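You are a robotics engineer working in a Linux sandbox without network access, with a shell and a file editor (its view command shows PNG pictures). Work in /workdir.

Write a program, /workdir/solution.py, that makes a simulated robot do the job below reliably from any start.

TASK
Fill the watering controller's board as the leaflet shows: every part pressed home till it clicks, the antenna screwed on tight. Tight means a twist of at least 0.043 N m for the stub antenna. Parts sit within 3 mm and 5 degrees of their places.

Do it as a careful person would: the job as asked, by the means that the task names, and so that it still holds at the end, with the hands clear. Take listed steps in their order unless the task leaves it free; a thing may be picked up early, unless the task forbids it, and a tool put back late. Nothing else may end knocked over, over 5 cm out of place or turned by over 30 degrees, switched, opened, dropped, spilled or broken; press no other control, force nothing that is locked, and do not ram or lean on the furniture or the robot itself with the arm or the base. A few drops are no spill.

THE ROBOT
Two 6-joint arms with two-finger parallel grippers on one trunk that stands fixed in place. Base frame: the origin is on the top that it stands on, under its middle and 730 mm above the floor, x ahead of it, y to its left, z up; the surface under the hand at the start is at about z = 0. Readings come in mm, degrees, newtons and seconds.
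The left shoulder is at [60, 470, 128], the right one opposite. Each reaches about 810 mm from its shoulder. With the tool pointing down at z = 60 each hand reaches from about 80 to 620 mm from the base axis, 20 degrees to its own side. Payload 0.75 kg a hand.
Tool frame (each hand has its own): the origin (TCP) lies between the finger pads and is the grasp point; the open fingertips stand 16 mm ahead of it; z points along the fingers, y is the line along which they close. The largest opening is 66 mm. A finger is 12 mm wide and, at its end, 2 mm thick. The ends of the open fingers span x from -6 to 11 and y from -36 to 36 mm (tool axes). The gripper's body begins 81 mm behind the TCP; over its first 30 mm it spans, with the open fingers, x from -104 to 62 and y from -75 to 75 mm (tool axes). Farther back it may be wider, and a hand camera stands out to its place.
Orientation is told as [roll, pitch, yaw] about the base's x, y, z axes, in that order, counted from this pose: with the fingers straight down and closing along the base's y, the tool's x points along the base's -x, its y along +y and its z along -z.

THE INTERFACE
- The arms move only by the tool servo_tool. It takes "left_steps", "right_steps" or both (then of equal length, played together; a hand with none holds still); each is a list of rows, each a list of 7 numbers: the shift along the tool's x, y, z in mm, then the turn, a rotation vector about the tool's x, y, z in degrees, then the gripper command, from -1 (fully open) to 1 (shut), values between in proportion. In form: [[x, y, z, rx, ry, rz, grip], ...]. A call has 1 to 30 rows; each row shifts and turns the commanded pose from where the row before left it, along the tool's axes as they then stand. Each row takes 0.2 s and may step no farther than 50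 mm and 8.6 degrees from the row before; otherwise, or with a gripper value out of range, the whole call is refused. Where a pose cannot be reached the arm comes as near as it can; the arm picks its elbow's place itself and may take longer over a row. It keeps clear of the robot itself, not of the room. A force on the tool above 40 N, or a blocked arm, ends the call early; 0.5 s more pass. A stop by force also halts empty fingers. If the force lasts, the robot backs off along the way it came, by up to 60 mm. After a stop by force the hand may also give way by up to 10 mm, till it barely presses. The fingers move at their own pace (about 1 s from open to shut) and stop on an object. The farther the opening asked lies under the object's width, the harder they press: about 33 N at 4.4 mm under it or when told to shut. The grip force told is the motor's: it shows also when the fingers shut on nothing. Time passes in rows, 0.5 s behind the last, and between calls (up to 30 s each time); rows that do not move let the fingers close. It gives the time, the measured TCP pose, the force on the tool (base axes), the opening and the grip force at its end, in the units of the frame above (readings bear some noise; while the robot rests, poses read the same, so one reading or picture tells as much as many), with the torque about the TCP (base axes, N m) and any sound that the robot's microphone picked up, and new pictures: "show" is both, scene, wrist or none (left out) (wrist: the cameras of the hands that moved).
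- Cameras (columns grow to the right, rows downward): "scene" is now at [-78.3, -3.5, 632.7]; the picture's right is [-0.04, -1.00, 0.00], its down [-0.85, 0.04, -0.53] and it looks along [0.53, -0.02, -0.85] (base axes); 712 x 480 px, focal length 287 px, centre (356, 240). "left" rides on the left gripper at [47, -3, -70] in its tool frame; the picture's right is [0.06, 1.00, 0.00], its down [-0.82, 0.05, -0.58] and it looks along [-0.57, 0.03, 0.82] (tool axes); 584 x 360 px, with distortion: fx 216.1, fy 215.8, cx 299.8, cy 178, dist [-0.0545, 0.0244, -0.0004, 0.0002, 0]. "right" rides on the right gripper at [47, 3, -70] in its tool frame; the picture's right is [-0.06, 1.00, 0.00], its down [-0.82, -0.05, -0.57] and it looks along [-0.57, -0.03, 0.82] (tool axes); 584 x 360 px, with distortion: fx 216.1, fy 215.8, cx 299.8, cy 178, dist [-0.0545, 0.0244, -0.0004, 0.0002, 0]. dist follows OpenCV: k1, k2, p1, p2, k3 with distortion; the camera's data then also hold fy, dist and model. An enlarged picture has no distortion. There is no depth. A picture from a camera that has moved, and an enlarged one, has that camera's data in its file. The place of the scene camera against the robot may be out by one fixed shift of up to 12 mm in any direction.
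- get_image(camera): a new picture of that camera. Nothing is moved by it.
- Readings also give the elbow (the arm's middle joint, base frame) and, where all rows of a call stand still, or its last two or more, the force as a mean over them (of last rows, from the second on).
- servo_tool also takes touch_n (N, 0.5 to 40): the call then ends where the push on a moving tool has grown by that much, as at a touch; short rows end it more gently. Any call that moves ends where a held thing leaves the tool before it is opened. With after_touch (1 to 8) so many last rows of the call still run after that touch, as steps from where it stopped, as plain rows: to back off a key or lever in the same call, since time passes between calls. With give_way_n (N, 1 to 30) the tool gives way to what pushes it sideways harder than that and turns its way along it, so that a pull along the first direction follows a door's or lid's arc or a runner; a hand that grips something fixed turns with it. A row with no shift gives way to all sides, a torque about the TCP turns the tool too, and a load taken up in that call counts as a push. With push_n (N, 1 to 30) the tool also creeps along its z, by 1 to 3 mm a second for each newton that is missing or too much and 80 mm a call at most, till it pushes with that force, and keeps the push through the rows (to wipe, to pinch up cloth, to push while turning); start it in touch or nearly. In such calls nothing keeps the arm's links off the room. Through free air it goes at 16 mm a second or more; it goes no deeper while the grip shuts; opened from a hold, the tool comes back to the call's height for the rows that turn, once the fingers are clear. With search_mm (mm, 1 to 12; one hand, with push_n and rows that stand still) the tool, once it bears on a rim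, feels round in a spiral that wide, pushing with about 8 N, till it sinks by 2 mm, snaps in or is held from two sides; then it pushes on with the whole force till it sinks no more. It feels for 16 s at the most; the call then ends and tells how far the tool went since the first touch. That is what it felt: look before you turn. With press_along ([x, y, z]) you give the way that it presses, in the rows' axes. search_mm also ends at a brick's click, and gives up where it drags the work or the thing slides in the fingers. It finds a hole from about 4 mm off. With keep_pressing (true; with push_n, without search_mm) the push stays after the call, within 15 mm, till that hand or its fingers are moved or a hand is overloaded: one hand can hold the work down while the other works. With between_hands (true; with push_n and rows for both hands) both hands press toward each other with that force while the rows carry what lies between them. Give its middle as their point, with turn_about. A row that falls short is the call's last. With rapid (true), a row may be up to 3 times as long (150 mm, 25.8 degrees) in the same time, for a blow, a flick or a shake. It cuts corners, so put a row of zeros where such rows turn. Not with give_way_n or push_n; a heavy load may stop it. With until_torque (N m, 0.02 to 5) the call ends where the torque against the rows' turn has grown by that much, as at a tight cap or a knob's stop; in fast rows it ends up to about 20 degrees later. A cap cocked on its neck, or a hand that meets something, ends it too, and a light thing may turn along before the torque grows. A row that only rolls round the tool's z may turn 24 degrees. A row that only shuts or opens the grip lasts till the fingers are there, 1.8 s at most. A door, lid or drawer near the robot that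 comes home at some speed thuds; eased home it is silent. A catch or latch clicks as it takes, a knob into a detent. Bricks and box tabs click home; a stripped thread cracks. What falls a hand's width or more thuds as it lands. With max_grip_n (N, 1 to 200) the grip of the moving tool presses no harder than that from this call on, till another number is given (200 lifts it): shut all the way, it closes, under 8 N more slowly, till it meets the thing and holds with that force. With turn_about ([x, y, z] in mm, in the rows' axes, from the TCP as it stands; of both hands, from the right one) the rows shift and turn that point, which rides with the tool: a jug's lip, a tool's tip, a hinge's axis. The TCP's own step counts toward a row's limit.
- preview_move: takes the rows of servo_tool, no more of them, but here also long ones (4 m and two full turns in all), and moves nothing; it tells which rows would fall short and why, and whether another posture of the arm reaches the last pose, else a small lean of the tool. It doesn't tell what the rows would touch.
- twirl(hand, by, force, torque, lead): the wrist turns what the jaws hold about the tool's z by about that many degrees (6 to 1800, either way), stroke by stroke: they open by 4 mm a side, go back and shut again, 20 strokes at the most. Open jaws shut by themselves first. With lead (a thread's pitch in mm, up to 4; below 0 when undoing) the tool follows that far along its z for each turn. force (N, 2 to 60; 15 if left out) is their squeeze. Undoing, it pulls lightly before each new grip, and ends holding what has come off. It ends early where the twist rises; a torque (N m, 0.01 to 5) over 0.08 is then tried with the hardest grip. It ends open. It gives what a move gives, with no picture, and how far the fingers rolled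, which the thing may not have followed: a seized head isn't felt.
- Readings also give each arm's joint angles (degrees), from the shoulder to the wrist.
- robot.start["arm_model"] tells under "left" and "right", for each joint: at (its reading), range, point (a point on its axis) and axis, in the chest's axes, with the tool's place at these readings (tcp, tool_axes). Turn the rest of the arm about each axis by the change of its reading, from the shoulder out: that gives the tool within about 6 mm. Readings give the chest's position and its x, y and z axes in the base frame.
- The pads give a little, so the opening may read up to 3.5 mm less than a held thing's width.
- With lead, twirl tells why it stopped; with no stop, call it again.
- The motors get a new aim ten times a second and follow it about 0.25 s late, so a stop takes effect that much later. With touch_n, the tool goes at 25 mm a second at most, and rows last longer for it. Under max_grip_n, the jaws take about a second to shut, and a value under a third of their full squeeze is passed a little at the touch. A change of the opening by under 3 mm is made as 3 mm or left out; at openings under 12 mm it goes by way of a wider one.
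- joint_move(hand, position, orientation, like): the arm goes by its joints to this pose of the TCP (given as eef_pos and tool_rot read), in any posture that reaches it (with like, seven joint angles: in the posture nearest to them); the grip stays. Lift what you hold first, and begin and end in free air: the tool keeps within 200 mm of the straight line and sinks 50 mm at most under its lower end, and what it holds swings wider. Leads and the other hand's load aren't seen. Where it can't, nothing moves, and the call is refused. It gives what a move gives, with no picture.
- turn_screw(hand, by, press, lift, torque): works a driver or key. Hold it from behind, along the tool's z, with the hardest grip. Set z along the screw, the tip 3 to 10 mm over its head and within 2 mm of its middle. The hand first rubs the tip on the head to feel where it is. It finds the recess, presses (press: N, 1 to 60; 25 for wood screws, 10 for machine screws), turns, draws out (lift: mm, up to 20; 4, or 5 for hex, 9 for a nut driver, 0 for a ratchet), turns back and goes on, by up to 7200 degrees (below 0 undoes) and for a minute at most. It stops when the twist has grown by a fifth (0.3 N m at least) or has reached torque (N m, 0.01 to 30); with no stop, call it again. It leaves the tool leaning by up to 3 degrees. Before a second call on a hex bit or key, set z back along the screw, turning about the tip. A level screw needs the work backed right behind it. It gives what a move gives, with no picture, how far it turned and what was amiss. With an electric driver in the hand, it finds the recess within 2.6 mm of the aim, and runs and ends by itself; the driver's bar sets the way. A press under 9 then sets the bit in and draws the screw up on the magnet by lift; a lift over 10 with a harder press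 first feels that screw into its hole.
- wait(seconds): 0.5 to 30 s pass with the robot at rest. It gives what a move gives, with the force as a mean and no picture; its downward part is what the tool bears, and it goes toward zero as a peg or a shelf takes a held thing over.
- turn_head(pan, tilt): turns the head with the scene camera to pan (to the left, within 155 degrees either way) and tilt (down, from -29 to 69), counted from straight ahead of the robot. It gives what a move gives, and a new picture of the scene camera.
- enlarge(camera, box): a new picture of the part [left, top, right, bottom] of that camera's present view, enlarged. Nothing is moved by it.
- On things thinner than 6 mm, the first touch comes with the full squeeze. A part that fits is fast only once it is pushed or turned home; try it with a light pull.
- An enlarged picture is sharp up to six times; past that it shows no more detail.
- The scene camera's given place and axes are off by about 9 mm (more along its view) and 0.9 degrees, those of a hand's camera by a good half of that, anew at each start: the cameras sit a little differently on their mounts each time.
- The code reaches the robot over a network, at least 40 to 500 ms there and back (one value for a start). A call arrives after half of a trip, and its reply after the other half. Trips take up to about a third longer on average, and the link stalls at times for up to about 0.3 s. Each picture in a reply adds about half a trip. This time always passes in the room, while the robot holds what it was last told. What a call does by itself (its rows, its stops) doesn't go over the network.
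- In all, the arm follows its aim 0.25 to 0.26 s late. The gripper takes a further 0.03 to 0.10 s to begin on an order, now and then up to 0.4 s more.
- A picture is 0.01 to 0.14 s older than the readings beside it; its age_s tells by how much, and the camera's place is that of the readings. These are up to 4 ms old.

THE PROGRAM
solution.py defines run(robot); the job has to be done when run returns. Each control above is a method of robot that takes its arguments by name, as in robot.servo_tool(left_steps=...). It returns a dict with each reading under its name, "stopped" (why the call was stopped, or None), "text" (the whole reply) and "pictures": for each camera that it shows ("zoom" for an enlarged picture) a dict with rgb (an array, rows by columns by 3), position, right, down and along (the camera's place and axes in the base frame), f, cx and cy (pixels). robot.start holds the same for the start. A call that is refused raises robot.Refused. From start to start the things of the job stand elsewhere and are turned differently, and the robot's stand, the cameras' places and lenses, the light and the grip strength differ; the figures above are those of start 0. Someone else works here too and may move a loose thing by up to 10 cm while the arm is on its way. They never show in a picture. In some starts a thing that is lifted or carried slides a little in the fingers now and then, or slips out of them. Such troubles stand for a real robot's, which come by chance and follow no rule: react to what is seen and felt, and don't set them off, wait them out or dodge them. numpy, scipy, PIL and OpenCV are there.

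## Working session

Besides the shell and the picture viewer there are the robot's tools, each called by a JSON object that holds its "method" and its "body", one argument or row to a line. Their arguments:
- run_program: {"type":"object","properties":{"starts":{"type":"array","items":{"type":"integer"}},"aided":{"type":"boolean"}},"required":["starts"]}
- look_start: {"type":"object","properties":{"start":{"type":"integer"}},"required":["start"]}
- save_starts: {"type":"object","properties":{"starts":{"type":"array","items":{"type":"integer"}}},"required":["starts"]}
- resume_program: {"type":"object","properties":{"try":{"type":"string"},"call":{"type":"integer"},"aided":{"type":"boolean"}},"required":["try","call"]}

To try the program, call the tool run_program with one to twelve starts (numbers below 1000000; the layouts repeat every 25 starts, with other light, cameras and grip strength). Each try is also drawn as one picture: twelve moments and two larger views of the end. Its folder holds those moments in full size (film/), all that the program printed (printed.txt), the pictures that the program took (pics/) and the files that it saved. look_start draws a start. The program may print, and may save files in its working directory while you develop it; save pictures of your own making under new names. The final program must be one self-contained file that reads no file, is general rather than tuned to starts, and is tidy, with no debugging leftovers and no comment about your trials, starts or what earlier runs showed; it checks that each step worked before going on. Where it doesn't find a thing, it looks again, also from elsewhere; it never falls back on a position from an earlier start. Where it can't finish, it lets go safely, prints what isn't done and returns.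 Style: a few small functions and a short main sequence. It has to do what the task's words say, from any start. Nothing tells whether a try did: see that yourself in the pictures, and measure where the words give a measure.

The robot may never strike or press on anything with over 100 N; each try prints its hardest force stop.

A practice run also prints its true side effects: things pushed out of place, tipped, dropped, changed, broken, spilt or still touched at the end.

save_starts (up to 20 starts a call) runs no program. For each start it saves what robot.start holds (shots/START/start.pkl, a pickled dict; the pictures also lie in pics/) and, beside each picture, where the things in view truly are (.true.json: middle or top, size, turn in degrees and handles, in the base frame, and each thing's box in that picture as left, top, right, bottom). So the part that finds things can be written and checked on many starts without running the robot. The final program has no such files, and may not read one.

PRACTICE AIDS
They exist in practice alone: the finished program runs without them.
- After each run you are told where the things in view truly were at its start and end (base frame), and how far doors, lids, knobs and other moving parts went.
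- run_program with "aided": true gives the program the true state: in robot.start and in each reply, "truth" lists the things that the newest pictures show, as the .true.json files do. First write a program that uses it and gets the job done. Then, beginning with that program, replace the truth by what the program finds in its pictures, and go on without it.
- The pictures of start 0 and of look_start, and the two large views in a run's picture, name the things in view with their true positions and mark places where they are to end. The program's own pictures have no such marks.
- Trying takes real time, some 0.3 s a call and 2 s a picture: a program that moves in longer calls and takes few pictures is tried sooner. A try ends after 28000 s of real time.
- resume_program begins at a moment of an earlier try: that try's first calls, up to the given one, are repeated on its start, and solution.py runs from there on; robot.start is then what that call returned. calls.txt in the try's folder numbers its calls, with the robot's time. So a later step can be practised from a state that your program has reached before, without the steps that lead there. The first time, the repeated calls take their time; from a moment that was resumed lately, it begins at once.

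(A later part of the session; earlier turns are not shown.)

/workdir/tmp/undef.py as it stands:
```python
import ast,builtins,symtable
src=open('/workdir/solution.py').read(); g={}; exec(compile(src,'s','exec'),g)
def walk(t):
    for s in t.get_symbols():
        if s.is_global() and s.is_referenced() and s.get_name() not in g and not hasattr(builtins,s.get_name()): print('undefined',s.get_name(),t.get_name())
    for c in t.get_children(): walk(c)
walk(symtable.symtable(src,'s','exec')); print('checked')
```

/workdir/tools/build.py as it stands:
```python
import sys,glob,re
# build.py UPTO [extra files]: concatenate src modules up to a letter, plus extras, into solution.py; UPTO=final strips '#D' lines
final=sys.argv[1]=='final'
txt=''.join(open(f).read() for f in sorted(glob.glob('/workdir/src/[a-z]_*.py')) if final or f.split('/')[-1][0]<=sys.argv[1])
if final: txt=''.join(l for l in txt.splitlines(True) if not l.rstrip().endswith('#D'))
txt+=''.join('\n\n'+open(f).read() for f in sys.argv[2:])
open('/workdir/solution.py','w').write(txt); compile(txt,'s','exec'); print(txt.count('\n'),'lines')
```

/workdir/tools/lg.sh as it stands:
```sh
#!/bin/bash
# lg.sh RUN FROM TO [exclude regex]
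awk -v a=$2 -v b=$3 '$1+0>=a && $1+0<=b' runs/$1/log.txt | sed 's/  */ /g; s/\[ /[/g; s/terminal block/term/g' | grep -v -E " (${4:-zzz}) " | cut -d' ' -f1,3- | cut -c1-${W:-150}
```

{"method": "run_program", "body": {
  "starts": [163,164,165,166,167,168,169,170,171,172,173,174]
}}

```text
start 163: the program ran to its end; ended at 1055 s after 607 calls; force stops 0; side effects: none; picture: runs/032_start163/film.png
truly, at the start (base frame, mm): carrier board middle [329.0, -65.0, 26.0], turned -90.0 degrees; valve relay middle [490.0, 128.0, 23.0], turned -51.0 degrees; terminal block middle [391.0, -239.0, 17.0], turned 107.0 degrees; valve relay middle [169.0, 156.0, 12.0], turned 35.0 degrees; terminal block middle [453.0, -46.0, 17.0], turned 175.0 degrees; valve relay middle [175.0, 300.0, 12.0], turned -36.0 degrees; terminal block middle [430.0, -256.0, 17.0], turned 11.0 degrees; valve relay middle [495.0, -144.0, 23.0], turned 58.0 degrees; terminal block middle [451.0, -199.0, 17.0], turned 84.0 degrees; power module middle [508.0, -254.0, 23.0], turned 21.0 degrees; wireless board middle [169.0, -134.0, 9.0], turned -32.0 degrees; main controller middle [159.0, 64.0, 9.0], turned -179.0 degrees; timer board middle [301.0, 241.0, 20.0], turned -58.0 degrees; soil sensor board middle [304.0, 310.0, 21.0], turned 134.0 degrees; display module middle [176.0, -268.0, 8.0], turned -109.0 degrees; alarm buzzer middle [291.0, -340.0, 21.0], turned 128.0 degrees
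truly, at the end (base frame, mm): carrier board middle [328.0, -65.0, 26.0], turned -90.0 degrees; valve relay middle [354.0, 3.0, 36.0], turned -90.0 degrees; terminal block middle [400.0, -41.0, 34.0], turned 91.0 degrees; valve relay middle [354.0, -85.0, 36.0], turned -90.0 degrees; terminal block middle [400.0, 47.0, 34.0], turned 90.0 degrees; valve relay middle [354.0, 47.0, 36.0], turned -90.0 degrees; terminal block middle [400.0, -85.0, 34.0], turned 90.0 degrees; valve relay middle [354.0, -41.0, 36.0], turned -90.0 degrees; terminal block middle [400.0, 3.0, 34.0], turned 90.0 degrees; power module middle [354.0, -129.0, 35.0], turned -90.0 degrees; wireless board middle [352.0, -173.0, 33.0], turned -90.0 degrees; main controller middle [282.0, 43.0, 33.0], turned -90.0 degrees; timer board middle [278.0, -5.0, 33.0], turned -90.0 degrees; soil sensor board middle [278.0, -48.0, 33.0], turned -90.0 degrees; display module middle [278.0, -101.0, 32.0], turned -90.0 degrees; alarm buzzer middle [301.0, -169.0, 34.0], turned -90.0 degrees
seated 19 real 1662 ['142:termi:the terminal block is not where it was seen']

start 164: the program ran to its end; ended at 1045 s after 575 calls; force stops 0; side effects: none; picture: runs/032_start164/film.png
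truly, at the start (base frame, mm): carrier board middle [329.0, -65.0, 26.0], turned -90.0 degrees; valve relay middle [497.0, 121.0, 23.0], turned -87.0 degrees; terminal block middle [451.0, -9.0, 17.0], turned 1.0 degrees; valve relay middle [329.0, 331.0, 18.0], turned 162.0 degrees; terminal block middle [509.0, -16.0, 17.0], turned 55.0 degrees; valve relay middle [301.0, 249.0, 23.0], turned -73.0 degrees; terminal block middle [424.0, 117.0, 17.0], turned 38.0 degrees; valve relay middle [468.0, 64.0, 23.0], turned -127.0 degrees; terminal block middle [378.0, -255.0, 17.0], turned 178.0 degrees; power module middle [313.0, -269.0, 23.0], turned -63.0 degrees; wireless board middle [312.0, -368.0, 20.0], turned -177.0 degrees; main controller middle [164.0, 112.0, 9.0], turned -20.0 degrees; timer board middle [159.0, 248.0, 9.0], turned -180.0 degrees; soil sensor board middle [186.0, 329.0, 10.0], turned -99.0 degrees; display module middle [168.0, -279.0, 8.0], turned -147.0 degrees; alarm buzzer middle [168.0, -146.0, 10.0], turned -99.0 degrees
truly, at the end (base frame, mm): carrier board middle [328.0, -65.0, 26.0], turned -90.0 degrees; valve relay middle [354.0, -41.0, 36.0], turned -90.0 degrees; terminal block middle [400.0, 2.0, 34.0], turned 90.0 degrees; valve relay middle [354.0, 47.0, 36.0], turned -91.0 degrees; terminal block middle [400.0, -42.0, 34.0], turned 90.0 degrees; valve relay middle [354.0, 3.0, 36.0], turned -90.0 degrees; terminal block middle [400.0, 46.0, 34.0], turned 90.0 degrees; valve relay middle [354.0, -85.0, 36.0], turned -90.0 degrees; terminal block middle [400.0, -86.0, 34.0], turned 89.0 degrees; power module middle [353.0, -129.0, 35.0], turned -90.0 degrees; wireless board middle [351.0, -173.0, 33.0], turned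 -91.0 degrees; main controller middle [282.0, 43.0, 33.0], turned -90.0 degrees; timer board middle [278.0, -5.0, 33.0], turned -90.0 degrees; soil sensor board middle [278.0, -48.0, 33.0], turned -90.0 degrees; display module middle [278.0, -101.0, 32.0], turned -90.0 degrees; alarm buzzer middle [300.0, -169.0, 34.0], turned -91.0 degrees
seated 19 real 1546 []

start 165: the program ran to its end; ended at 909 s after 537 calls; force stops 0; side effects: none; picture: runs/032_start165/film.png
truly, at the start (base frame, mm): carrier board middle [328.0, 35.0, 26.0], turned -90.0 degrees; valve relay middle [513.0, 114.0, 23.0], turned -8.0 degrees; terminal block middle [371.0, 231.0, 17.0], turned 61.0 degrees; valve relay middle [215.0, 426.0, 18.0], turned 0.0 degrees; terminal block middle [454.0, -95.0, 17.0], turned 35.0 degrees; valve relay middle [333.0, 337.0, 23.0], turned 62.0 degrees; terminal block middle [475.0, 100.0, 17.0], turned 95.0 degrees; valve relay middle [495.0, 253.0, 23.0], turned 51.0 degrees; terminal block middle [394.0, -178.0, 17.0], turned -174.0 degrees; power module middle [334.0, -160.0, 23.0], turned -88.0 degrees; wireless board middle [299.0, -266.0, 20.0], turned -121.0 degrees; main controller middle [177.0, 136.0, 10.0], turned 130.0 degrees; timer board middle [269.0, 256.0, 20.0], turned 68.0 degrees; soil sensor board middle [354.0, 287.0, 21.0], turned -88.0 degrees; display module middle [259.0, -170.0, 19.0], turned -85.0 degrees; alarm buzzer middle [184.0, -179.0, 10.0], turned -168.0 degrees
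truly, at the end (base frame, mm): carrier board middle [328.0, 35.0, 26.0], turned -90.0 degrees; valve relay middle [354.0, 15.0, 36.0], turned -90.0 degrees; terminal block middle [400.0, 147.0, 34.0], turned 90.0 degrees; valve relay middle [354.0, 147.0, 36.0], turned -90.0 degrees; terminal block middle [400.0, 59.0, 34.0], turned 90.0 degrees; valve relay middle [354.0, 103.0, 36.0], turned -90.0 degrees; terminal block middle [400.0, 103.0, 34.0], turned 90.0 degrees; valve relay middle [354.0, 59.0, 36.0], turned -90.0 degrees; terminal block middle [400.0, 15.0, 34.0], turned 90.0 degrees; power module middle [354.0, -29.0, 35.0], turned -90.0 degrees; wireless board middle [352.0, -73.0, 33.0], turned -90.0 degrees; main controller middle [282.0, 143.0, 33.0], turned -90.0 degrees; timer board middle [278.0, 95.0, 33.0], turned -90.0 degrees; soil sensor board middle [278.0, 52.0, 33.0], turned -90.0 degrees; display module middle [278.0, -1.0, 32.0], turned -90.0 degrees; alarm buzzer middle [301.0, -69.0, 34.0], turned -90.0 degrees
seated 19 real 1531 []

start 166: the program ran to its end; ended at 1193 s after 574 calls; force stops 0; side effects: none; picture: runs/032_start166/film.png
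truly, at the start (base frame, mm): carrier board middle [278.0, -15.0, 26.0], turned -90.0 degrees; valve relay middle [386.0, 197.0, 23.0], turned -164.0 degrees; terminal block middle [467.0, -84.0, 17.0], turned -166.0 degrees; valve relay middle [272.0, 351.0, 23.0], turned 100.0 degrees; terminal block middle [459.0, 183.0, 17.0], turned -16.0 degrees; valve relay middle [137.0, 324.0, 13.0], turned 141.0 degrees; terminal block middle [463.0, -7.0, 17.0], turned 103.0 degrees; valve relay middle [422.0, 123.0, 23.0], turned 67.0 degrees; terminal block middle [300.0, -194.0, 17.0], turned -141.0 degrees; power module middle [443.0, -144.0, 23.0], turned 166.0 degrees; wireless board middle [132.0, -190.0, 9.0], turned 156.0 degrees; main controller middle [219.0, 180.0, 20.0], turned -89.0 degrees; timer board middle [248.0, 250.0, 20.0], turned 95.0 degrees; soil sensor board middle [210.0, 354.0, 21.0], turned 0.0 degrees; display module middle [123.0, -119.0, 8.0], turned 37.0 degrees; alarm buzzer middle [137.0, -286.0, 10.0], turned 41.0 degrees
truly, at the end (base frame, mm): carrier board middle [278.0, -15.0, 26.0], turned -90.0 degrees; valve relay middle [304.0, 8.0, 36.0], turned -90.0 degrees; terminal block middle [350.0, 8.0, 34.0], turned 89.0 degrees; valve relay middle [304.0, 96.0, 36.0], turned -90.0 degrees; terminal block middle [350.0, 96.0, 34.0], turned 91.0 degrees; valve relay middle [304.0, 52.0, 36.0], turned -90.0 degrees; terminal block middle [350.0, 52.0, 34.0], turned 90.0 degrees; valve relay middle [304.0, -36.0, 36.0], turned -90.0 degrees; terminal block middle [350.0, -36.0, 34.0], turned 90.0 degrees; power module middle [304.0, -80.0, 35.0], turned -90.0 degrees; wireless board middle [301.0, -124.0, 33.0], turned -90.0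 degrees; main controller middle [232.0, 93.0, 33.0], turned -90.0 degrees; timer board middle [228.0, 45.0, 33.0], turned -91.0 degrees; soil sensor board middle [228.0, 2.0, 33.0], turned -90.0 degrees; display module middle [228.0, -51.0, 32.0], turned -90.0 degrees; alarm buzzer middle [250.0, -119.0, 34.0], turned -90.0 degrees
seated 19 real 1739 []

start 167: the program ran to its end; ended at 1034 s after 577 calls; force stops 0; side effects: none; picture: runs/032_start167/film.png
truly, at the start (base frame, mm): carrier board middle [328.0, -65.0, 26.0], turned -90.0 degrees; valve relay middle [332.0, 118.0, 23.0], turned 162.0 degrees; terminal block middle [522.0, -218.0, 17.0], turned -22.0 degrees; valve relay middle [233.0, 346.0, 18.0], turned 37.0 degrees; terminal block middle [517.0, -281.0, 17.0], turned -27.0 degrees; valve relay middle [322.0, 292.0, 23.0], turned 32.0 degrees; terminal block middle [476.0, -59.0, 17.0], turned -120.0 degrees; valve relay middle [414.0, 133.0, 23.0], turned -177.0 degrees; terminal block middle [487.0, -179.0, 17.0], turned 51.0 degrees; power module middle [330.0, -240.0, 23.0], turned -89.0 degrees; wireless board middle [181.0, -200.0, 10.0], turned 115.0 degrees; main controller middle [166.0, 45.0, 9.0], turned 77.0 degrees; timer board middle [180.0, 170.0, 9.0], turned 37.0 degrees; soil sensor board middle [173.0, 306.0, 10.0], turned -60.0 degrees; display module middle [259.0, -270.0, 19.0], turned -85.0 degrees; alarm buzzer middle [194.0, -112.0, 15.0], turned -176.0 degrees
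truly, at the end (base frame, mm): carrier board middle [325.0, -68.0, 26.0], turned -92.0 degrees; valve relay middle [350.0, -88.0, 36.0], turned -92.0 degrees; terminal block middle [397.0, -46.0, 34.0], turned 88.0 degrees; valve relay middle [354.0, 44.0, 36.0], turned -92.0 degrees; terminal block middle [396.0, -90.0, 34.0], turned 88.0 degrees; valve relay middle [353.0, 0.0, 36.0], turned -92.0 degrees; terminal block middle [400.0, 42.0, 34.0], turned 88.0 degrees; valve relay middle [351.0, -44.0, 36.0], turned -92.0 degrees; terminal block middle [399.0, -2.0, 34.0], turned 89.0 degrees; power module middle [349.0, -132.0, 35.0], turned -92.0 degrees; wireless board middle [345.0, -176.0, 33.0], turned -92.0 degrees; main controller middle [282.0, 42.0, 33.0], turned -92.0 degrees; timer board middle [277.0, -6.0, 33.0], turned -92.0 degrees; soil sensor board middle [275.0, -49.0, 33.0], turned -92.0 degrees; display module middle [274.0, -102.0, 32.0], turned -92.0 degrees; alarm buzzer middle [294.0, -171.0, 34.0], turned -92.0 degrees
seated 19 real 1931 []

start 168: the program ran to its end; ended at 1013 s after 554 calls; force stops 0; side effects: none; picture: runs/032_start168/film.png
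truly, at the start (base frame, mm): carrier board middle [279.0, -15.0, 26.0], turned -90.0 degrees; valve relay middle [303.0, 177.0, 23.0], turned -95.0 degrees; terminal block middle [350.0, -233.0, 17.0], turned -158.0 degrees; valve relay middle [214.0, 351.0, 23.0], turned 124.0 degrees; terminal block middle [443.0, -221.0, 17.0], turned 39.0 degrees; valve relay middle [303.0, 382.0, 19.0], turned 157.0 degrees; terminal block middle [462.0, 4.0, 17.0], turned -71.0 degrees; valve relay middle [412.0, 208.0, 23.0], turned 40.0 degrees; terminal block middle [443.0, 133.0, 17.0], turned -174.0 degrees; power module middle [284.0, -210.0, 23.0], turned -88.0 degrees; wireless board middle [131.0, -268.0, 10.0], turned 153.0 degrees; main controller middle [110.0, 153.0, 9.0], turned -41.0 degrees; timer board middle [237.0, 270.0, 20.0], turned -4.0 degrees; soil sensor board middle [138.0, 260.0, 10.0], turned -95.0 degrees; display module middle [135.0, -97.0, 9.0], turned 38.0 degrees; alarm buzzer middle [131.0, -24.0, 10.0], turned -80.0 degrees
truly, at the end (base frame, mm): carrier board middle [278.0, -15.0, 26.0], turned -90.0 degrees; valve relay middle [304.0, -35.0, 36.0], turned -90.0 degrees; terminal block middle [350.0, -35.0, 34.0], turned 90.0 degrees; valve relay middle [304.0, 53.0, 36.0], turned -90.0 degrees; terminal block middle [350.0, 9.0, 34.0], turned 90.0 degrees; valve relay middle [304.0, 97.0, 36.0], turned -90.0 degrees; terminal block middle [350.0, 53.0, 34.0], turned 90.0 degrees; valve relay middle [304.0, 9.0, 36.0], turned -90.0 degrees; terminal block middle [350.0, 97.0, 34.0], turned 90.0 degrees; power module middle [304.0, -79.0, 35.0], turned -90.0 degrees; wireless board middle [302.0, -123.0, 33.0], turned -90.0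 degrees; main controller middle [232.0, 93.0, 33.0], turned -90.0 degrees; timer board middle [228.0, 45.0, 33.0], turned -90.0 degrees; soil sensor board middle [228.0, 2.0, 33.0], turned -90.0 degrees; display module middle [228.0, -51.0, 32.0], turned -90.0 degrees; alarm buzzer middle [251.0, -119.0, 34.0], turned -90.0 degrees
seated 19 real 1668 []

start 169: the program ran to its end; ended at 1194 s after 638 calls; force stops 0; side effects: none; picture: runs/032_start169/film.png
truly, at the start (base frame, mm): carrier board middle [278.0, -15.0, 26.0], turned -90.0 degrees; valve relay middle [263.0, 173.0, 23.0], turned 28.0 degrees; terminal block middle [313.0, 183.0, 17.0], turned -82.0 degrees; valve relay middle [304.0, 235.0, 23.0], turned -85.0 degrees; terminal block middle [413.0, -172.0, 17.0], turned 102.0 degrees; valve relay middle [112.0, 260.0, 12.0], turned 155.0 degrees; terminal block middle [403.0, 120.0, 17.0], turned 129.0 degrees; valve relay middle [379.0, 204.0, 23.0], turned 102.0 degrees; terminal block middle [362.0, -207.0, 17.0], turned -143.0 degrees; power module middle [289.0, -194.0, 23.0], turned -8.0 degrees; wireless board middle [174.0, -229.0, 20.0], turned -63.0 degrees; main controller middle [137.0, 76.0, 10.0], turned 13.0 degrees; timer board middle [231.0, 260.0, 20.0], turned -38.0 degrees; soil sensor board middle [234.0, 331.0, 21.0], turned 116.0 degrees; display module middle [122.0, -163.0, 8.0], turned -31.0 degrees; alarm buzzer middle [127.0, -38.0, 10.0], turned -66.0 degrees
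truly, at the end (base frame, mm): carrier board middle [278.0, -15.0, 26.0], turned -90.0 degrees; valve relay middle [304.0, -35.0, 36.0], turned -90.0 degrees; terminal block middle [351.0, 97.0, 34.0], turned 91.0 degrees; valve relay middle [304.0, 53.0, 36.0], turned -90.0 degrees; terminal block middle [350.0, 9.0, 34.0], turned 90.0 degrees; valve relay middle [305.0, 97.0, 36.0], turned -90.0 degrees; terminal block middle [350.0, 53.0, 34.0], turned 90.0 degrees; valve relay middle [304.0, 9.0, 36.0], turned -90.0 degrees; terminal block middle [350.0, -35.0, 34.0], turned 90.0 degrees; power module middle [304.0, -79.0, 35.0], turned -91.0 degrees; wireless board middle [302.0, -123.0, 33.0], turned -90.0 degrees; main controller middle [233.0, 93.0, 33.0], turned -90.0 degrees; timer board middle [228.0, 45.0, 33.0], turned -90.0 degrees; soil sensor board middle [228.0, 2.0, 33.0], turned -90.0 degrees; display module middle [228.0, -51.0, 32.0], turned -90.0 degrees; alarm buzzer middle [251.0, -119.0, 34.0], turned -90.0 degrees
seated 19 real 1739 []

start 170: the program ran to its end; ended at 939 s after 570 calls; force stops 0; side effects: none; picture: runs/032_start170/film.png
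truly, at the start (base frame, mm): carrier board middle [325.0, -62.0, 26.0], turned -90.0 degrees; valve relay middle [474.0, -28.0, 23.0], turned -135.0 degrees; terminal block middle [383.0, 117.0, 17.0], turned -167.0 degrees; valve relay middle [220.0, 324.0, 23.0], turned 21.0 degrees; terminal block middle [485.0, 156.0, 17.0], turned 38.0 degrees; valve relay middle [181.0, 186.0, 13.0], turned -86.0 degrees; terminal block middle [503.0, -245.0, 17.0], turned 27.0 degrees; valve relay middle [501.0, 79.0, 23.0], turned -51.0 degrees; terminal block middle [438.0, 117.0, 17.0], turned -34.0 degrees; power module middle [313.0, -253.0, 23.0], turned -102.0 degrees; wireless board middle [189.0, -233.0, 10.0], turned 3.0 degrees; main controller middle [264.0, 133.0, 20.0], turned -89.0 degrees; timer board middle [268.0, 250.0, 20.0], turned -58.0 degrees; soil sensor board middle [331.0, 334.0, 21.0], turned -115.0 degrees; display module middle [177.0, -375.0, 8.0], turned -69.0 degrees; alarm buzzer middle [191.0, -303.0, 10.0], turned 74.0 degrees
truly, at the end (base frame, mm): carrier board middle [324.0, -62.0, 26.0], turned -90.0 degrees; valve relay middle [350.0, -82.0, 36.0], turned -90.0 degrees; terminal block middle [396.0, 6.0, 34.0], turned 90.0 degrees; valve relay middle [350.0, 50.0, 36.0], turned -90.0 degrees; terminal block middle [396.0, 50.0, 34.0], turned 90.0 degrees; valve relay middle [350.0, 6.0, 36.0], turned -90.0 degrees; terminal block middle [396.0, -82.0, 34.0], turned 90.0 degrees; valve relay middle [350.0, -38.0, 36.0], turned -90.0 degrees; terminal block middle [396.0, -38.0, 34.0], turned 90.0 degrees; power module middle [350.0, -126.0, 35.0], turned -90.0 degrees; wireless board middle [348.0, -170.0, 33.0], turned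 -90.0 degrees; main controller middle [278.0, 46.0, 33.0], turned -90.0 degrees; timer board middle [274.0, -2.0, 33.0], turned -90.0 degrees; soil sensor board middle [274.0, -45.0, 33.0], turned -90.0 degrees; display module middle [274.0, -98.0, 32.0], turned -90.0 degrees; alarm buzzer middle [297.0, -166.0, 34.0], turned -90.0 degrees
seated 19 real 1599 []

start 171: the program ran to its end; ended at 1286 s after 637 calls; force stops 0; side effects: none; picture: runs/032_start171/film.png
truly, at the start (base frame, mm): carrier board middle [329.0, -65.0, 26.0], turned -90.0 degrees; valve relay middle [345.0, 119.0, 23.0], turned 0.0 degrees; terminal block middle [403.0, 107.0, 17.0], turned 166.0 degrees; valve relay middle [176.0, 273.0, 12.0], turned 163.0 degrees; terminal block middle [516.0, -24.0, 17.0], turned -26.0 degrees; valve relay middle [349.0, 287.0, 23.0], turned 7.0 degrees; terminal block middle [522.0, -278.0, 17.0], turned -155.0 degrees; valve relay middle [483.0, 104.0, 23.0], turned 121.0 degrees; terminal block middle [470.0, -265.0, 17.0], turned 150.0 degrees; power module middle [334.0, -260.0, 23.0], turned -88.0 degrees; wireless board middle [249.0, -255.0, 20.0], turned 64.0 degrees; main controller middle [232.0, 120.0, 20.0], turned 76.0 degrees; timer board middle [284.0, 208.0, 20.0], turned -171.0 degrees; soil sensor board middle [228.0, 211.0, 21.0], turned 17.0 degrees; display module middle [194.0, -355.0, 10.0], turned -103.0 degrees; alarm buzzer middle [180.0, -124.0, 10.0], turned 62.0 degrees
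truly, at the end (base frame, mm): carrier board middle [328.0, -65.0, 26.0], turned -90.0 degrees; valve relay middle [354.0, -41.0, 36.0], turned -90.0 degrees; terminal block middle [400.0, 47.0, 34.0], turned 90.0 degrees; valve relay middle [354.0, 3.0, 36.0], turned -90.0 degrees; terminal block middle [400.0, 3.0, 34.0], turned 90.0 degrees; valve relay middle [354.0, 47.0, 36.0], turned -90.0 degrees; terminal block middle [400.0, -41.0, 34.0], turned 90.0 degrees; valve relay middle [354.0, -85.0, 36.0], turned -90.0 degrees; terminal block middle [400.0, -85.0, 34.0], turned 90.0 degrees; power module middle [354.0, -129.0, 35.0], turned -90.0 degrees; wireless board middle [352.0, -173.0, 33.0], turned -90.0 degrees; main controller middle [282.0, 43.0, 33.0], turned -90.0 degrees; timer board middle [278.0, -5.0, 33.0], turned -90.0 degrees; soil sensor board middle [278.0, -48.0, 33.0], turned -89.0 degrees; display module middle [278.0, -101.0, 32.0], turned -90.0 degrees; alarm buzzer middle [301.0, -169.0, 34.0], turned -90.0 degrees
seated 19 real 1968 ['121:termi:the terminal block is not where it was seen']

start 172: the program ran to its end; ended at 1002 s after 582 calls; force stops 0; side effects: none; picture: runs/032_start172/film.png
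truly, at the start (base frame, mm): carrier board middle [328.0, 35.0, 26.0], turned -90.0 degrees; valve relay middle [388.0, 221.0, 23.0], turned 176.0 degrees; terminal block middle [454.0, 164.0, 17.0], turned 33.0 degrees; valve relay middle [254.0, 323.0, 23.0], turned -143.0 degrees; terminal block middle [436.0, 250.0, 17.0], turned 137.0 degrees; valve relay middle [331.0, 361.0, 23.0], turned 16.0 degrees; terminal block middle [506.0, -95.0, 17.0], turned 64.0 degrees; valve relay middle [495.0, 225.0, 23.0], turned 75.0 degrees; terminal block middle [490.0, -134.0, 17.0], turned -46.0 degrees; power module middle [495.0, -182.0, 23.0], turned 114.0 degrees; wireless board middle [330.0, -234.0, 20.0], turned 71.0 degrees; main controller middle [227.0, 227.0, 20.0], turned -5.0 degrees; timer board middle [312.0, 448.0, 16.0], turned -167.0 degrees; soil sensor board middle [186.0, 398.0, 10.0], turned -28.0 degrees; display module middle [166.0, -152.0, 8.0], turned 146.0 degrees; alarm buzzer middle [255.0, -303.0, 21.0], turned 14.0 degrees
truly, at the end (base frame, mm): carrier board middle [327.0, 35.0, 26.0], turned -90.0 degrees; valve relay middle [353.0, 16.0, 36.0], turned -90.0 degrees; terminal block middle [399.0, 104.0, 34.0], turned 90.0 degrees; valve relay middle [353.0, 104.0, 36.0], turned -90.0 degrees; terminal block middle [399.0, 148.0, 34.0], turned 90.0 degrees; valve relay middle [353.0, 148.0, 36.0], turned -90.0 degrees; terminal block middle [399.0, 60.0, 34.0], turned 90.0 degrees; valve relay middle [353.0, 60.0, 36.0], turned -90.0 degrees; terminal block middle [399.0, 16.0, 34.0], turned 90.0 degrees; power module middle [353.0, -28.0, 35.0], turned -90.0 degrees; wireless board middle [352.0, -72.0, 33.0], turned -90.0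 degrees; main controller middle [281.0, 143.0, 33.0], turned -90.0 degrees; timer board middle [277.0, 95.0, 33.0], turned -90.0 degrees; soil sensor board middle [277.0, 52.0, 33.0], turned -90.0 degrees; display module middle [277.0, -1.0, 32.0], turned -90.0 degrees; alarm buzzer middle [301.0, -69.0, 34.0], turned -90.0 degrees
seated 19 real 1623 []

start 173: the program ran to its end; ended at 1383 s after 694 calls; force stops 0; side effects: none; picture: runs/032_start173/film.png
truly, at the start (base frame, mm): carrier board middle [329.0, -65.0, 26.0], turned -90.0 degrees; valve relay middle [492.0, 88.0, 23.0], turned -148.0 degrees; terminal block middle [509.0, -21.0, 17.0], turned 32.0 degrees; valve relay middle [179.0, 203.0, 12.0], turned -145.0 degrees; terminal block middle [457.0, -285.0, 17.0], turned -138.0 degrees; valve relay middle [317.0, 339.0, 18.0], turned -131.0 degrees; terminal block middle [495.0, 12.0, 17.0], turned -122.0 degrees; valve relay middle [345.0, 128.0, 23.0], turned 136.0 degrees; terminal block middle [461.0, -110.0, 17.0], turned 40.0 degrees; power module middle [405.0, -267.0, 23.0], turned -89.0 degrees; wireless board middle [360.0, -312.0, 20.0], turned 77.0 degrees; main controller middle [191.0, 70.0, 9.0], turned -179.0 degrees; timer board middle [315.0, 236.0, 20.0], turned -62.0 degrees; soil sensor board middle [204.0, 352.0, 10.0], turned 114.0 degrees; display module middle [159.0, -84.0, 8.0], turned -120.0 degrees; alarm buzzer middle [225.0, -373.0, 21.0], turned -88.0 degrees
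truly, at the end (base frame, mm): carrier board middle [328.0, -65.0, 26.0], turned -90.0 degrees; valve relay middle [354.0, -85.0, 36.0], turned -90.0 degrees; terminal block middle [400.0, 47.0, 34.0], turned 90.0 degrees; valve relay middle [354.0, 3.0, 36.0], turned -90.0 degrees; terminal block middle [400.0, -41.0, 34.0], turned 90.0 degrees; valve relay middle [354.0, 47.0, 36.0], turned -90.0 degrees; terminal block middle [400.0, -85.0, 34.0], turned 90.0 degrees; valve relay middle [354.0, -41.0, 36.0], turned -90.0 degrees; terminal block middle [400.0, 3.0, 34.0], turned 90.0 degrees; power module middle [355.0, -129.0, 35.0], turned -90.0 degrees; wireless board middle [353.0, -173.0, 33.0], turned -90.0 degrees; main controller middle [282.0, 43.0, 33.0], turned -90.0 degrees; timer board middle [278.0, -5.0, 33.0], turned -90.0 degrees; soil sensor board middle [278.0, -48.0, 33.0], turned -90.0 degrees; display module middle [279.0, -101.0, 32.0], turned -90.0 degrees; alarm buzzer middle [302.0, -169.0, 34.0], turned -90.0 degrees
seated 19 real 2350 ['61:termi:something is in the way to the terminal block', '482:alarm:the alarm is not where it was seen']

start 174: the program ran to its end; ended at 936 s after 576 calls; force stops 0; side effects: none; picture: runs/032_start174/film.png
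truly, at the start (base frame, mm): carrier board middle [328.0, -65.0, 26.0], turned -90.0 degrees; valve relay middle [361.0, 149.0, 23.0], turned -69.0 degrees; terminal block middle [515.0, 59.0, 17.0], turned 148.0 degrees; valve relay middle [172.0, 249.0, 12.0], turned 140.0 degrees; terminal block middle [491.0, -87.0, 17.0], turned -128.0 degrees; valve relay middle [229.0, 326.0, 18.0], turned -12.0 degrees; terminal block middle [373.0, -289.0, 17.0], turned -1.0 degrees; valve relay middle [474.0, 87.0, 23.0], turned 179.0 degrees; terminal block middle [474.0, 1.0, 17.0], turned 137.0 degrees; power module middle [482.0, -234.0, 23.0], turned 17.0 degrees; wireless board middle [270.0, -406.0, 20.0], turned 25.0 degrees; main controller middle [169.0, 104.0, 9.0], turned -45.0 degrees; timer board middle [300.0, 190.0, 20.0], turned -54.0 degrees; soil sensor board middle [347.0, 307.0, 21.0], turned 162.0 degrees; display module middle [195.0, -356.0, 9.0], turned -97.0 degrees; alarm buzzer middle [272.0, -314.0, 21.0], turned -68.0 degrees
truly, at the end (base frame, mm): carrier board middle [328.0, -65.0, 26.0], turned -90.0 degrees; valve relay middle [354.0, -41.0, 36.0], turned -90.0 degrees; terminal block middle [401.0, 47.0, 34.0], turned 90.0 degrees; valve relay middle [354.0, 3.0, 36.0], turned -90.0 degrees; terminal block middle [400.0, -41.0, 34.0], turned 90.0 degrees; valve relay middle [355.0, 47.0, 36.0], turned -90.0 degrees; terminal block middle [400.0, -85.0, 34.0], turned 89.0 degrees; valve relay middle [354.0, -85.0, 36.0], turned -90.0 degrees; terminal block middle [400.0, 3.0, 34.0], turned 90.0 degrees; power module middle [354.0, -129.0, 35.0], turned -90.0 degrees; wireless board middle [352.0, -173.0, 33.0], turned -90.0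 degrees; main controller middle [283.0, 43.0, 33.0], turned -90.0 degrees; timer board middle [278.0, -5.0, 33.0], turned -90.0 degrees; soil sensor board middle [278.0, -48.0, 33.0], turned -90.0 degrees; display module middle [278.0, -101.0, 32.0], turned -90.0 degrees; alarm buzzer middle [301.0, -169.0, 34.0], turned -90.0 degrees
seated 19 real 1513 []
```

```bash
cd /workdir; for r in runs/032_*; do echo -n "${r#runs/032_start}: "; grep -E " (fingers|sight) 0|calibrated" $r/log.txt | awk '{ if ($3=="sight") printf "%s ", substr($4,2); else if ($3=="fingers") printf "F%s ", substr($4,2); else printf "[%s] ", $NF }'; echo; done; grep -E "=====| seat |home" runs/032_start167/log.txt | awk '/=====/{n=$4" "$5; k=0} / seat /{ if(k++==0) s=$0} /home/{print n, "|", substr(s,index(s,"[")), "|", substr($0,index($0,"["))}' | cut -c1-150; W=150 tools/lg.sh 032_start167 545 580 "zzzz" | tail -32
```

```text
163: F.84 .69 .80 .79 .83 .75 .84 .78 [0.80] F.90 .70 .83 .77 .85 .84 .83 .81 [0.53] 
164: F.87 .70 .82 .78 .84 .77 .85 .83 [1.33] F.89 .68 .82 .76 .85 .84 .82 .79 [1.11] 
165: F.89 .69 .83 .78 .84 .81 .85 .78 [0.53] F.91 .71 .85 .78 .86 .84 .84 .80 [1.12] 
166: F.83 .65 .79 .77 .81 .72 .83 .73 [1.29] F.91 .69 .84 .78 .86 .85 .84 .81 [1.40] 
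167: F.89 .72 .84 .81 .86 .79 .86 .85 [1.00] F.90 .71 .85 .78 .85 .84 .84 .80 [0.70] 
168: F.90 .71 .83 .81 .84 .80 .87 .80 [0.85] F.88 .65 .81 .74 .83 .82 .80 .76 [1.26] 
169: F.88 .72 .82 .80 .84 .80 .87 .81 [1.29] F.89 .71 .83 .77 .84 .82 .83 .79 [0.73] 
170: F.89 .74 .85 .81 .86 .78 .85 .79 [0.77] F.91 .72 .85 .79 .87 .84 .84 .80 [0.88] 
171: F.87 .71 .82 .81 .85 .78 .85 .82 [1.00] F.92 .71 .82 .78 .85 .83 .83 .78 [0.93] 
172: F.89 .72 .84 .82 .87 .84 .85 .83 [0.58] F.90 .68 .83 .77 .85 .83 .81 .79 [0.45] 
173: F.86 .69 .83 .80 .86 .74 .85 .83 [1.58] F.89 .65 .78 .73 .82 .82 .79 .75 [1.05] 
174: F.88 .67 .82 .78 .83 .72 .83 .77 [0.99] F.87 .69 .82 .75 .85 .84 .81 .79 [0.43] 
terminal block | [-0.6  0.1 -0.1  0.   0.3 -0.1] #5 | [ 0.1 -0.3  0.3 -1.1 -0.3  0.5]
terminal block | [ 0.4 -0.2  1.3  0.2  0.9  0.4] #14 | [-0.3 -0.2 -0.1 -0.4 -0.1  0.2]
terminal block | [-0.2  0.2  0.8  0.3  0.6  0.2] #20 | [ 0.1  0.   0.2 -0.4  0.5 -0. ]
terminal block | [-0.4 -0.1  0.9  0.3  0.6  0.1] #26 | [-0.2  0.6 -0.1  1.1 -0.2  0.2]
fuse [64. | [-0.9  0.1  1.7  0.1  0.9  0.2] #35 | [ 0.  -1.7 -0.7 -2.   1.  -0.3]
relay [-112. | [-0.4 -0.1 -0.2  0.2  0.4 -0.1] #41 | [ 0.3 -0.2  0.9  0.  -0.5  0. ]
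relay [-68. | [ 0.   0.  -0.1  0.   0.2 -0. ] #47 | [ 0.1 -0.2  0.1  0.7 -0.9 -0.1]
relay [-24. | [ 0.2 -0.1  0.2 -0.2  0.1  0. ] #53 | [ 0.4  0.1  0.7  1.4  0.1 -0.3]
relay [20. | [-0.3  0.3  0.   0.1  0.   0. ] #59 | [ 0.2 -0.1 -0.   0.5 -0.4  0.1]
wireless board | [-0.7 -0.2  0.6  0.4  0.1  0. ] #65 | [-0.1 -0.2  0.6  0.  -0.5  0.2]
power module | [-0.5  0.1  0.5  0.2  0.4  0. ] #71 | [ 0.4 -0.7 -0.2 -0.2 -0.5  0.2]
soil board | [ 0.2 -0.4  0.4 -0.1  0.3 -0.1] #77 | [ 0.3 -0.   0.   0.2 -0.4  0. ]
clock board | [-0.3 -0.2  0.4 -0.1  0.2 -0.1] #85 | [ 0.1  0.1  0.7 -0.1 -0.5 -0.1]
main controller | [-0.5 -0.   0.3  0.   0.1 -0.1] #91 | [ 0.1  0.1  0.9  0.4 -0.1 -0.1]
alarm [104. | [-0.6  0.3 -0.1 -0.2  0.1 -0.1] #97 | [-0.4  0.1 -0.3 -0.4 -0.5  0.3]
display [ | [-0.5  0.5  0.2  0.   0.2 -0.1] #103 | [-0.5 -0.3  0.1 -0.3  0.5  0.1]
knob [ | [-0.4  0.7  0.4  0.1  0.1 -0.1] #109 | [ 0.4 -0.  -2.6 -0.4  0.5  0.5]
knob [118. | [-0.5  0.4  0.7  0.1 -0.  -0.2] #115 | [-0.4 -0.7 -2.4  1.   0.8  0. ]
549 stroke 319.48 False [1. -0.7 0.3] 11.60 [2.3 3.1 -0.1] -0.02
557 reply servo_tool stopped in row 18 (right hand): the torque grew by the amount asked; the commanded pose is now the measured one
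557 stroke 127.81 True [1.5 -0.9 0.5] 11.30 [7. 6.6 4.5] -0.02
564 reply servo_tool stopped in row 3 (right hand): the torque grew by the amount asked; the commanded pose is now the measured one
564 stroke 5.07 True [0.9 -0.6 -0.9] 11.40 [2.5 2.3 3.9] -0.09
571 reply servo_tool stopped in row 4 (right hand): the torque grew by the amount asked; the commanded pose is now the measured one
571 stroke 18.10 True [0.9 0.3 0.6] 11.60 [5.5 3.4 3.3] -0.05
```

```bash
cd /workdir; grep -n "===== antenna" -A40 runs/032_start167/log.txt | cut -d- -f2- | cut -c1-150 | grep -v "reply servo"; for r in runs/03[12]_*; do echo -n "${r#runs/}: "; grep " stroke " $r/log.txt | awk '{printf "%d%s ", $4, ($5=="True"?"*":""); s+=$4} END{printf " = %d\n", s}'; done
```

```text
378.3   46.9]
489 842s plan right 271 12.66 lean 1.20 0.00 to [ 401.1 -167.3   31. ] 0.00 cost 0.29
491 845s sight antenna 0.83 403.28 moved [-1.5 -1.8 -0. ] 1.61 tilt 0.33 drop -10.75 #118
491 845s plan right 271 12.66 lean 0.33 0.00 to [ 401.1 -167.3   31. ] 0.00 cost -1.72
495 851s at part [-0.  -0.3 -0.7]
496 852s gripped 11.60 12.66 [ 0.3 -0.1  0.6]
498 853s held 0.79 [-0.7  0.  -0.1 -0.1 -0.1  0.1] gap 11.60 #119
500 858s held 0.74 [ 0.  -0.  -0.1  0.  -0.1  0.1] gap 11.60 #120
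500 858s seat 0.87 269.55 [-0.8 -0.   1.4  0.6  0.3 -0. ] #121
502 860s held 0.71 [ 0.   0.1 -0.1 -0.1 -0.1  0.1] gap 11.60 #122
502 860s seat 0.86 280.35 [-0.1  0.2  0.2  0.2  0.2 -0.1] #123
503 862s   step [ 0.4  1.7 12.8]
504 863s   step [-0.2 -0.8  9.7]
505 864s   step [-1.  -0.8  5.7]
506 868s   wiggled [-0.9 -0.8  5.6] [ 5.4  5.1 13.6]
507 872s   wiggled [-0.8 -0.7  5.3] [-3.7 -3.1 11.1]
507 872s peck [0. 0.] [-0.8 -0.7  5.3  0.1 -0.2  0.8] [-3.7 -3.1 11.1]
510 874s held 0.66 [ 0.6  0.2 -0.1 -0.7 -0.1  0.1] gap 11.60 #124
510 874s seat 0.85 308.71 [-1.7 -1.2  0.2 -0.2 -0.  -0.7] #125
511 876s   step [-0.9 -2.4  8.5]
512 878s   step [-1.  -1.7  7.3]
513 879s   step [-1.1 -1.1  5.1]
514 883s   wiggled [-1.1 -1.1  5.1] [0.6 1.3 5.7]
515 886s   wiggled [-1.1 -1.1  5. ] [1.5 4.2 7.4]
515 886s peck [0. 0.] [-1.1 -1.1  5.  -0.1  0.1 -0.2] [1.5 4.2 7.4]
518 889s held 0.69 [-0.   0.3  0.2 -0.7 -0.2  0. ] gap 11.60 #126
518 889s seat 0.85 308.57 [-1.7 -1.1  1.6 -0.6 -0.1 -0.8] #127
519 891s   step [-1.8 -1.5  9.4]
520 892s   step [-2.1 -0.4  7.7]
521 894s   step [-0.5 -1.   2.3]
521 894s peck [0. 1.] [-0.5 -1.   2.3  0.1  0.   0.4] [0.6 2.5 0.9]
531 922s stroke 319.61 False [ 1.3 -0.9  0.2] 11.60 [7.1 7.4 0.8] 0.04
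540 951s stroke 319.13 False [ 0.4 -0.2 -0.9] 11.60 [10.9 10.   1.2] 0.12
549 980s stroke 319.48 False [ 1.  -0.7  0.3] 11.60 [ 2.3  3.1 -0.1] -0.02
557 1002s stroke 127.81 True [ 1.5 -0.9  0.5] 11.30 [7.  6.6 4.5] -0.02
564 1013s stroke 5.07 True [ 0.9 -0.6 -0.9] 11.40 [2.5 2.3 3.9] -0.09
571 1022s stroke 18.10 True [0.9 0.3 0.6] 11.60 [5.5 3.4 3.3] -0.05
031_start148: 319 319 319 128* 3* 18*  = 1108
031_start153: 319 319 319 141* 11* 7*  = 1118
031_start154: 319 17* 318 318 165* 8* 15*  = 1164
031_start155: 319 318 318 184* 9* 70* 12* 9*  = 1244
031_start156: 319 319 319 140* 3* 14*  = 1116
031_start157: 319 319 319 157* 6* 317 3* 44* 6*  = 1494
031_start158: 318 319 319 129* 6* 9*  = 1102
031_start159: 319 319 319 138* 6* 11*  = 1113
031_start160: 319 319 319 126* 54* 7*  = 1147
031_start161: 319 319 319 128* 19* 3*  = 1110
031_start162: 319 318 319 128* 16* 3*  = 1106
031_start64: 319 319 319 129* 2* 5*  = 1096
032_start163: 319 319 319 117* 19* 11*  = 1107
032_start164: 319 319 319 129* 6* 18*  = 1112
032_start165: 319 319 319 165* 10* 13*  = 1148
032_start166: 319 319 319 144* 12* 14*  = 1130
032_start167: 319 319 319 127* 5* 18*  = 1109
032_start168: 311 311 311 159* 3* 20*  = 1118
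032_start169: 319 319 319 153* 14* 70* 2* 36*  = 1235
032_start170: 319 319 319 135* 8* 7*  = 1110
032_start171: 311 311 312 190* 12* 7*  = 1145
032_start172: 319 319 319 158* 26* 16*  = 1160
032_start173: 311 311 311 188* 7* 16*  = 1146
032_start174: 319 319 318 155* 3* 25*  = 1141
```

```bash
cd /workdir; grep -l -i "crack" runs/*/log.txt; grep -h -o "heard: .*" runs/02[3-8]_*/log.txt runs/03*/log.txt | cut -c1-40 | sort | uniq -c | sort -rn | head; grep "stroke" runs/031_start157/log.txt | cut -c1-120; for r in runs/02[568]_*; do echo -n "${r#runs/}: "; grep " stroke " $r/log.txt | awk '{printf "%d%s ", $4, ($5=="True"?"*":""); s+=$4} END{printf " = %d\n", s}'; done | awk '$NF>1200'; cat exp/debug.py | grep -n "stroke" -A6 | head -30
```

```text
   1328 heard: snap
      1 heard: snap | stopped in row 2 (left han
545 965s stroke 319.51 False [ 1.3 -0.4  0.1] 11.50 [5.  6.5 0. ] 0.00
554 992s stroke 319.36 False [ 0.4 -0.2  0.4] 11.50 [5.9 6.5 0.4] 0.00
563 1024s stroke 319.18 False [-0.2  0.1 -0.6] 11.50 [ 7.2  7.7 -3.3] -0.03
571 1046s stroke 157.02 True [ 1.6 -0.8  0.8] 11.50 [-1.5 -2.1  0.2] -0.02
578 1058s stroke 6.58 True [ 0.4 -0.7  0.9] 11.40 [2.4 2.8 2.4] -0.04
586 1080s stroke 317.94 False [-0.2  0.2 -1.8] 11.50 [10.3 11.7 -0.4] 0.20
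594 1096s stroke 3.90 True [-0.4  1.1  1.4] 11.50 [0.  0.7 2.3] -0.04
601 1106s stroke 44.67 True [ 0.5 -0.1 -0.1] 11.50 [-2.4 -2.4  1.1] -0.06
608 1116s stroke 6.22 True [ 0.4 -0.5 -0.3] 11.40 [3.2 5.7 4.5] -0.04
```

```bash
cd /workdir; export OMP_NUM_THREADS=1; python tools/build.py final; cp solution.py tmp/final_033.py; awk 'length>120' solution.py; python tmp/undef.py | grep -v -E "undefined (x|y|z|s|turn) top"; grep -n -E "note\(|#D|open\(|pickle|print\(|STATE|truth" solution.py; python -c "import solution"; diff tmp/final_027.py solution.py
```

```text
1960 lines
checked
1956:        print(f'Stopped, as {trouble}. Not fitted: {", ".join(name for name, _ in jobs)}.')
529a530,533
> def best_fit(fits):
>     return max(fits, key=lambda found: found.score)
> 
> 
567c571
<     def __init__(self, view, point, radius, grain=1.0):
---
>     def __init__(self, view, point, radius, grain=1.0, rim=0):
568a573
>         self.rim = int(rim / grain)  # a large shape is cut off so far from the border, to leave it room to slide
591c596
<         view = self.view
---
>         view, end = self.view, len(self.grid) - self.rim
593,594c598,599
<         low = np.clip((corners.min(0) - self.grid[0, 0]) / self.step - 1, 0, len(self.grid) - 2).astype(int)
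<         high = np.clip((corners.max(0) - self.grid[0, 0]) / self.step + 3, low + 2, len(self.grid)).astype(int)
---
>         low = np.clip((corners.min(0) - self.grid[0, 0]) / self.step - 1, self.rim, end - 2).astype(int)
>         high = np.clip((corners.max(0) - self.grid[0, 0]) / self.step + 3, low + 2, end).astype(int)
963c968
<     patch = Patch(view, centre, span + radius, span / 60)
---
>     patch = Patch(view, centre, span + radius, span / 60, radius)
974,975c979,981
<     view = arm.look(apply(arm.tool, (0, 0, 5)), 420)
<     found = fit(view, fingers(arm.reading('finger_gap')), inv(arm.mount), 40, doubt(5, 1))
---
>     view, shape = arm.look(apply(arm.tool, (0, 0, 5)), 420), fingers(arm.reading('finger_gap'))
>     shifts = itertools.product(range(-10, 11, 5), range(-10, 11, 5), range(-20, 21, 10))
>     found = best_fit(fit(view, shape, pose(shift) @ inv(arm.mount), 40, doubt(5, 1)) for shift in shifts)
978a985,991
> def sight_board(arm, view, board, rough):
>     """The fit of the board in a hand's picture; while the arm is known only roughly, at several distances."""
>     guess, ray = inv(arm.camera) @ board, view.rays(view.size / 2)
>     return best_fit(search_board(view, pose(ray * farther) @ guess, arm.own_fingers(), 50 if rough else 20)
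>                     for farther in (range(-30, 31, 15) if rough else [0]))
> 
> 
1014c1027
<     for target, T in sight_poses(arm, board):
---
>     for target, T in itertools.chain(sight_poses(arm, board), sight_poses(arm, board)):
1020,1021c1033
<         view = arm.look(target, 260 if T[2, 3] > 170 else 380)
<         found = search_board(view, inv(arm.camera) @ board, arm.own_fingers(), 50 if len(sights) < 3 else 20)
---
>         found = sight_board(arm, arm.look(target, 260 if T[2, 3] > 170 else 380), board, len(sights) < 3)
1024a1037,1038
>         if len(sights) == len(SIGHTS):
>             break
1069,1070c1083
<     fits = [fit(view, MAT, guess, 16, doubt(30, 5, camera[2, :3], 0.5, 0.1)) for guess in guesses]
<     return camera @ max(fits, key=lambda f: f.score).pose
---
>     return camera @ best_fit(fit(view, MAT, guess, 16, doubt(30, 5, camera[2, :3], 0.5, 0.1)) for guess in guesses).pose
1432,1433c1445
<         found = max((search_board(view, inv(camera) @ guess, [], 25, self.fitted) for guess in guesses),
<                     key=lambda f: f.score)
---
>         found = best_fit(search_board(view, inv(camera) @ guess, [], 25, self.fitted) for guess in guesses)
1648c1660
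<     seen = first = max((fitted(cam_tool @ arm.held, 0.4, reach) for reach in (6, 14)), key=lambda f: f.score)
---
>     seen = first = best_fit(fitted(cam_tool @ arm.held, 0.4, reach) for reach in (6, 14))
1764c1776
<         seen = max(seen, search_board(view, guess, hiding, 15, bench.fitted), key=lambda f: f.score)
---
>         seen = best_fit([seen, search_board(view, guess, hiding, 15, bench.fitted)])
```

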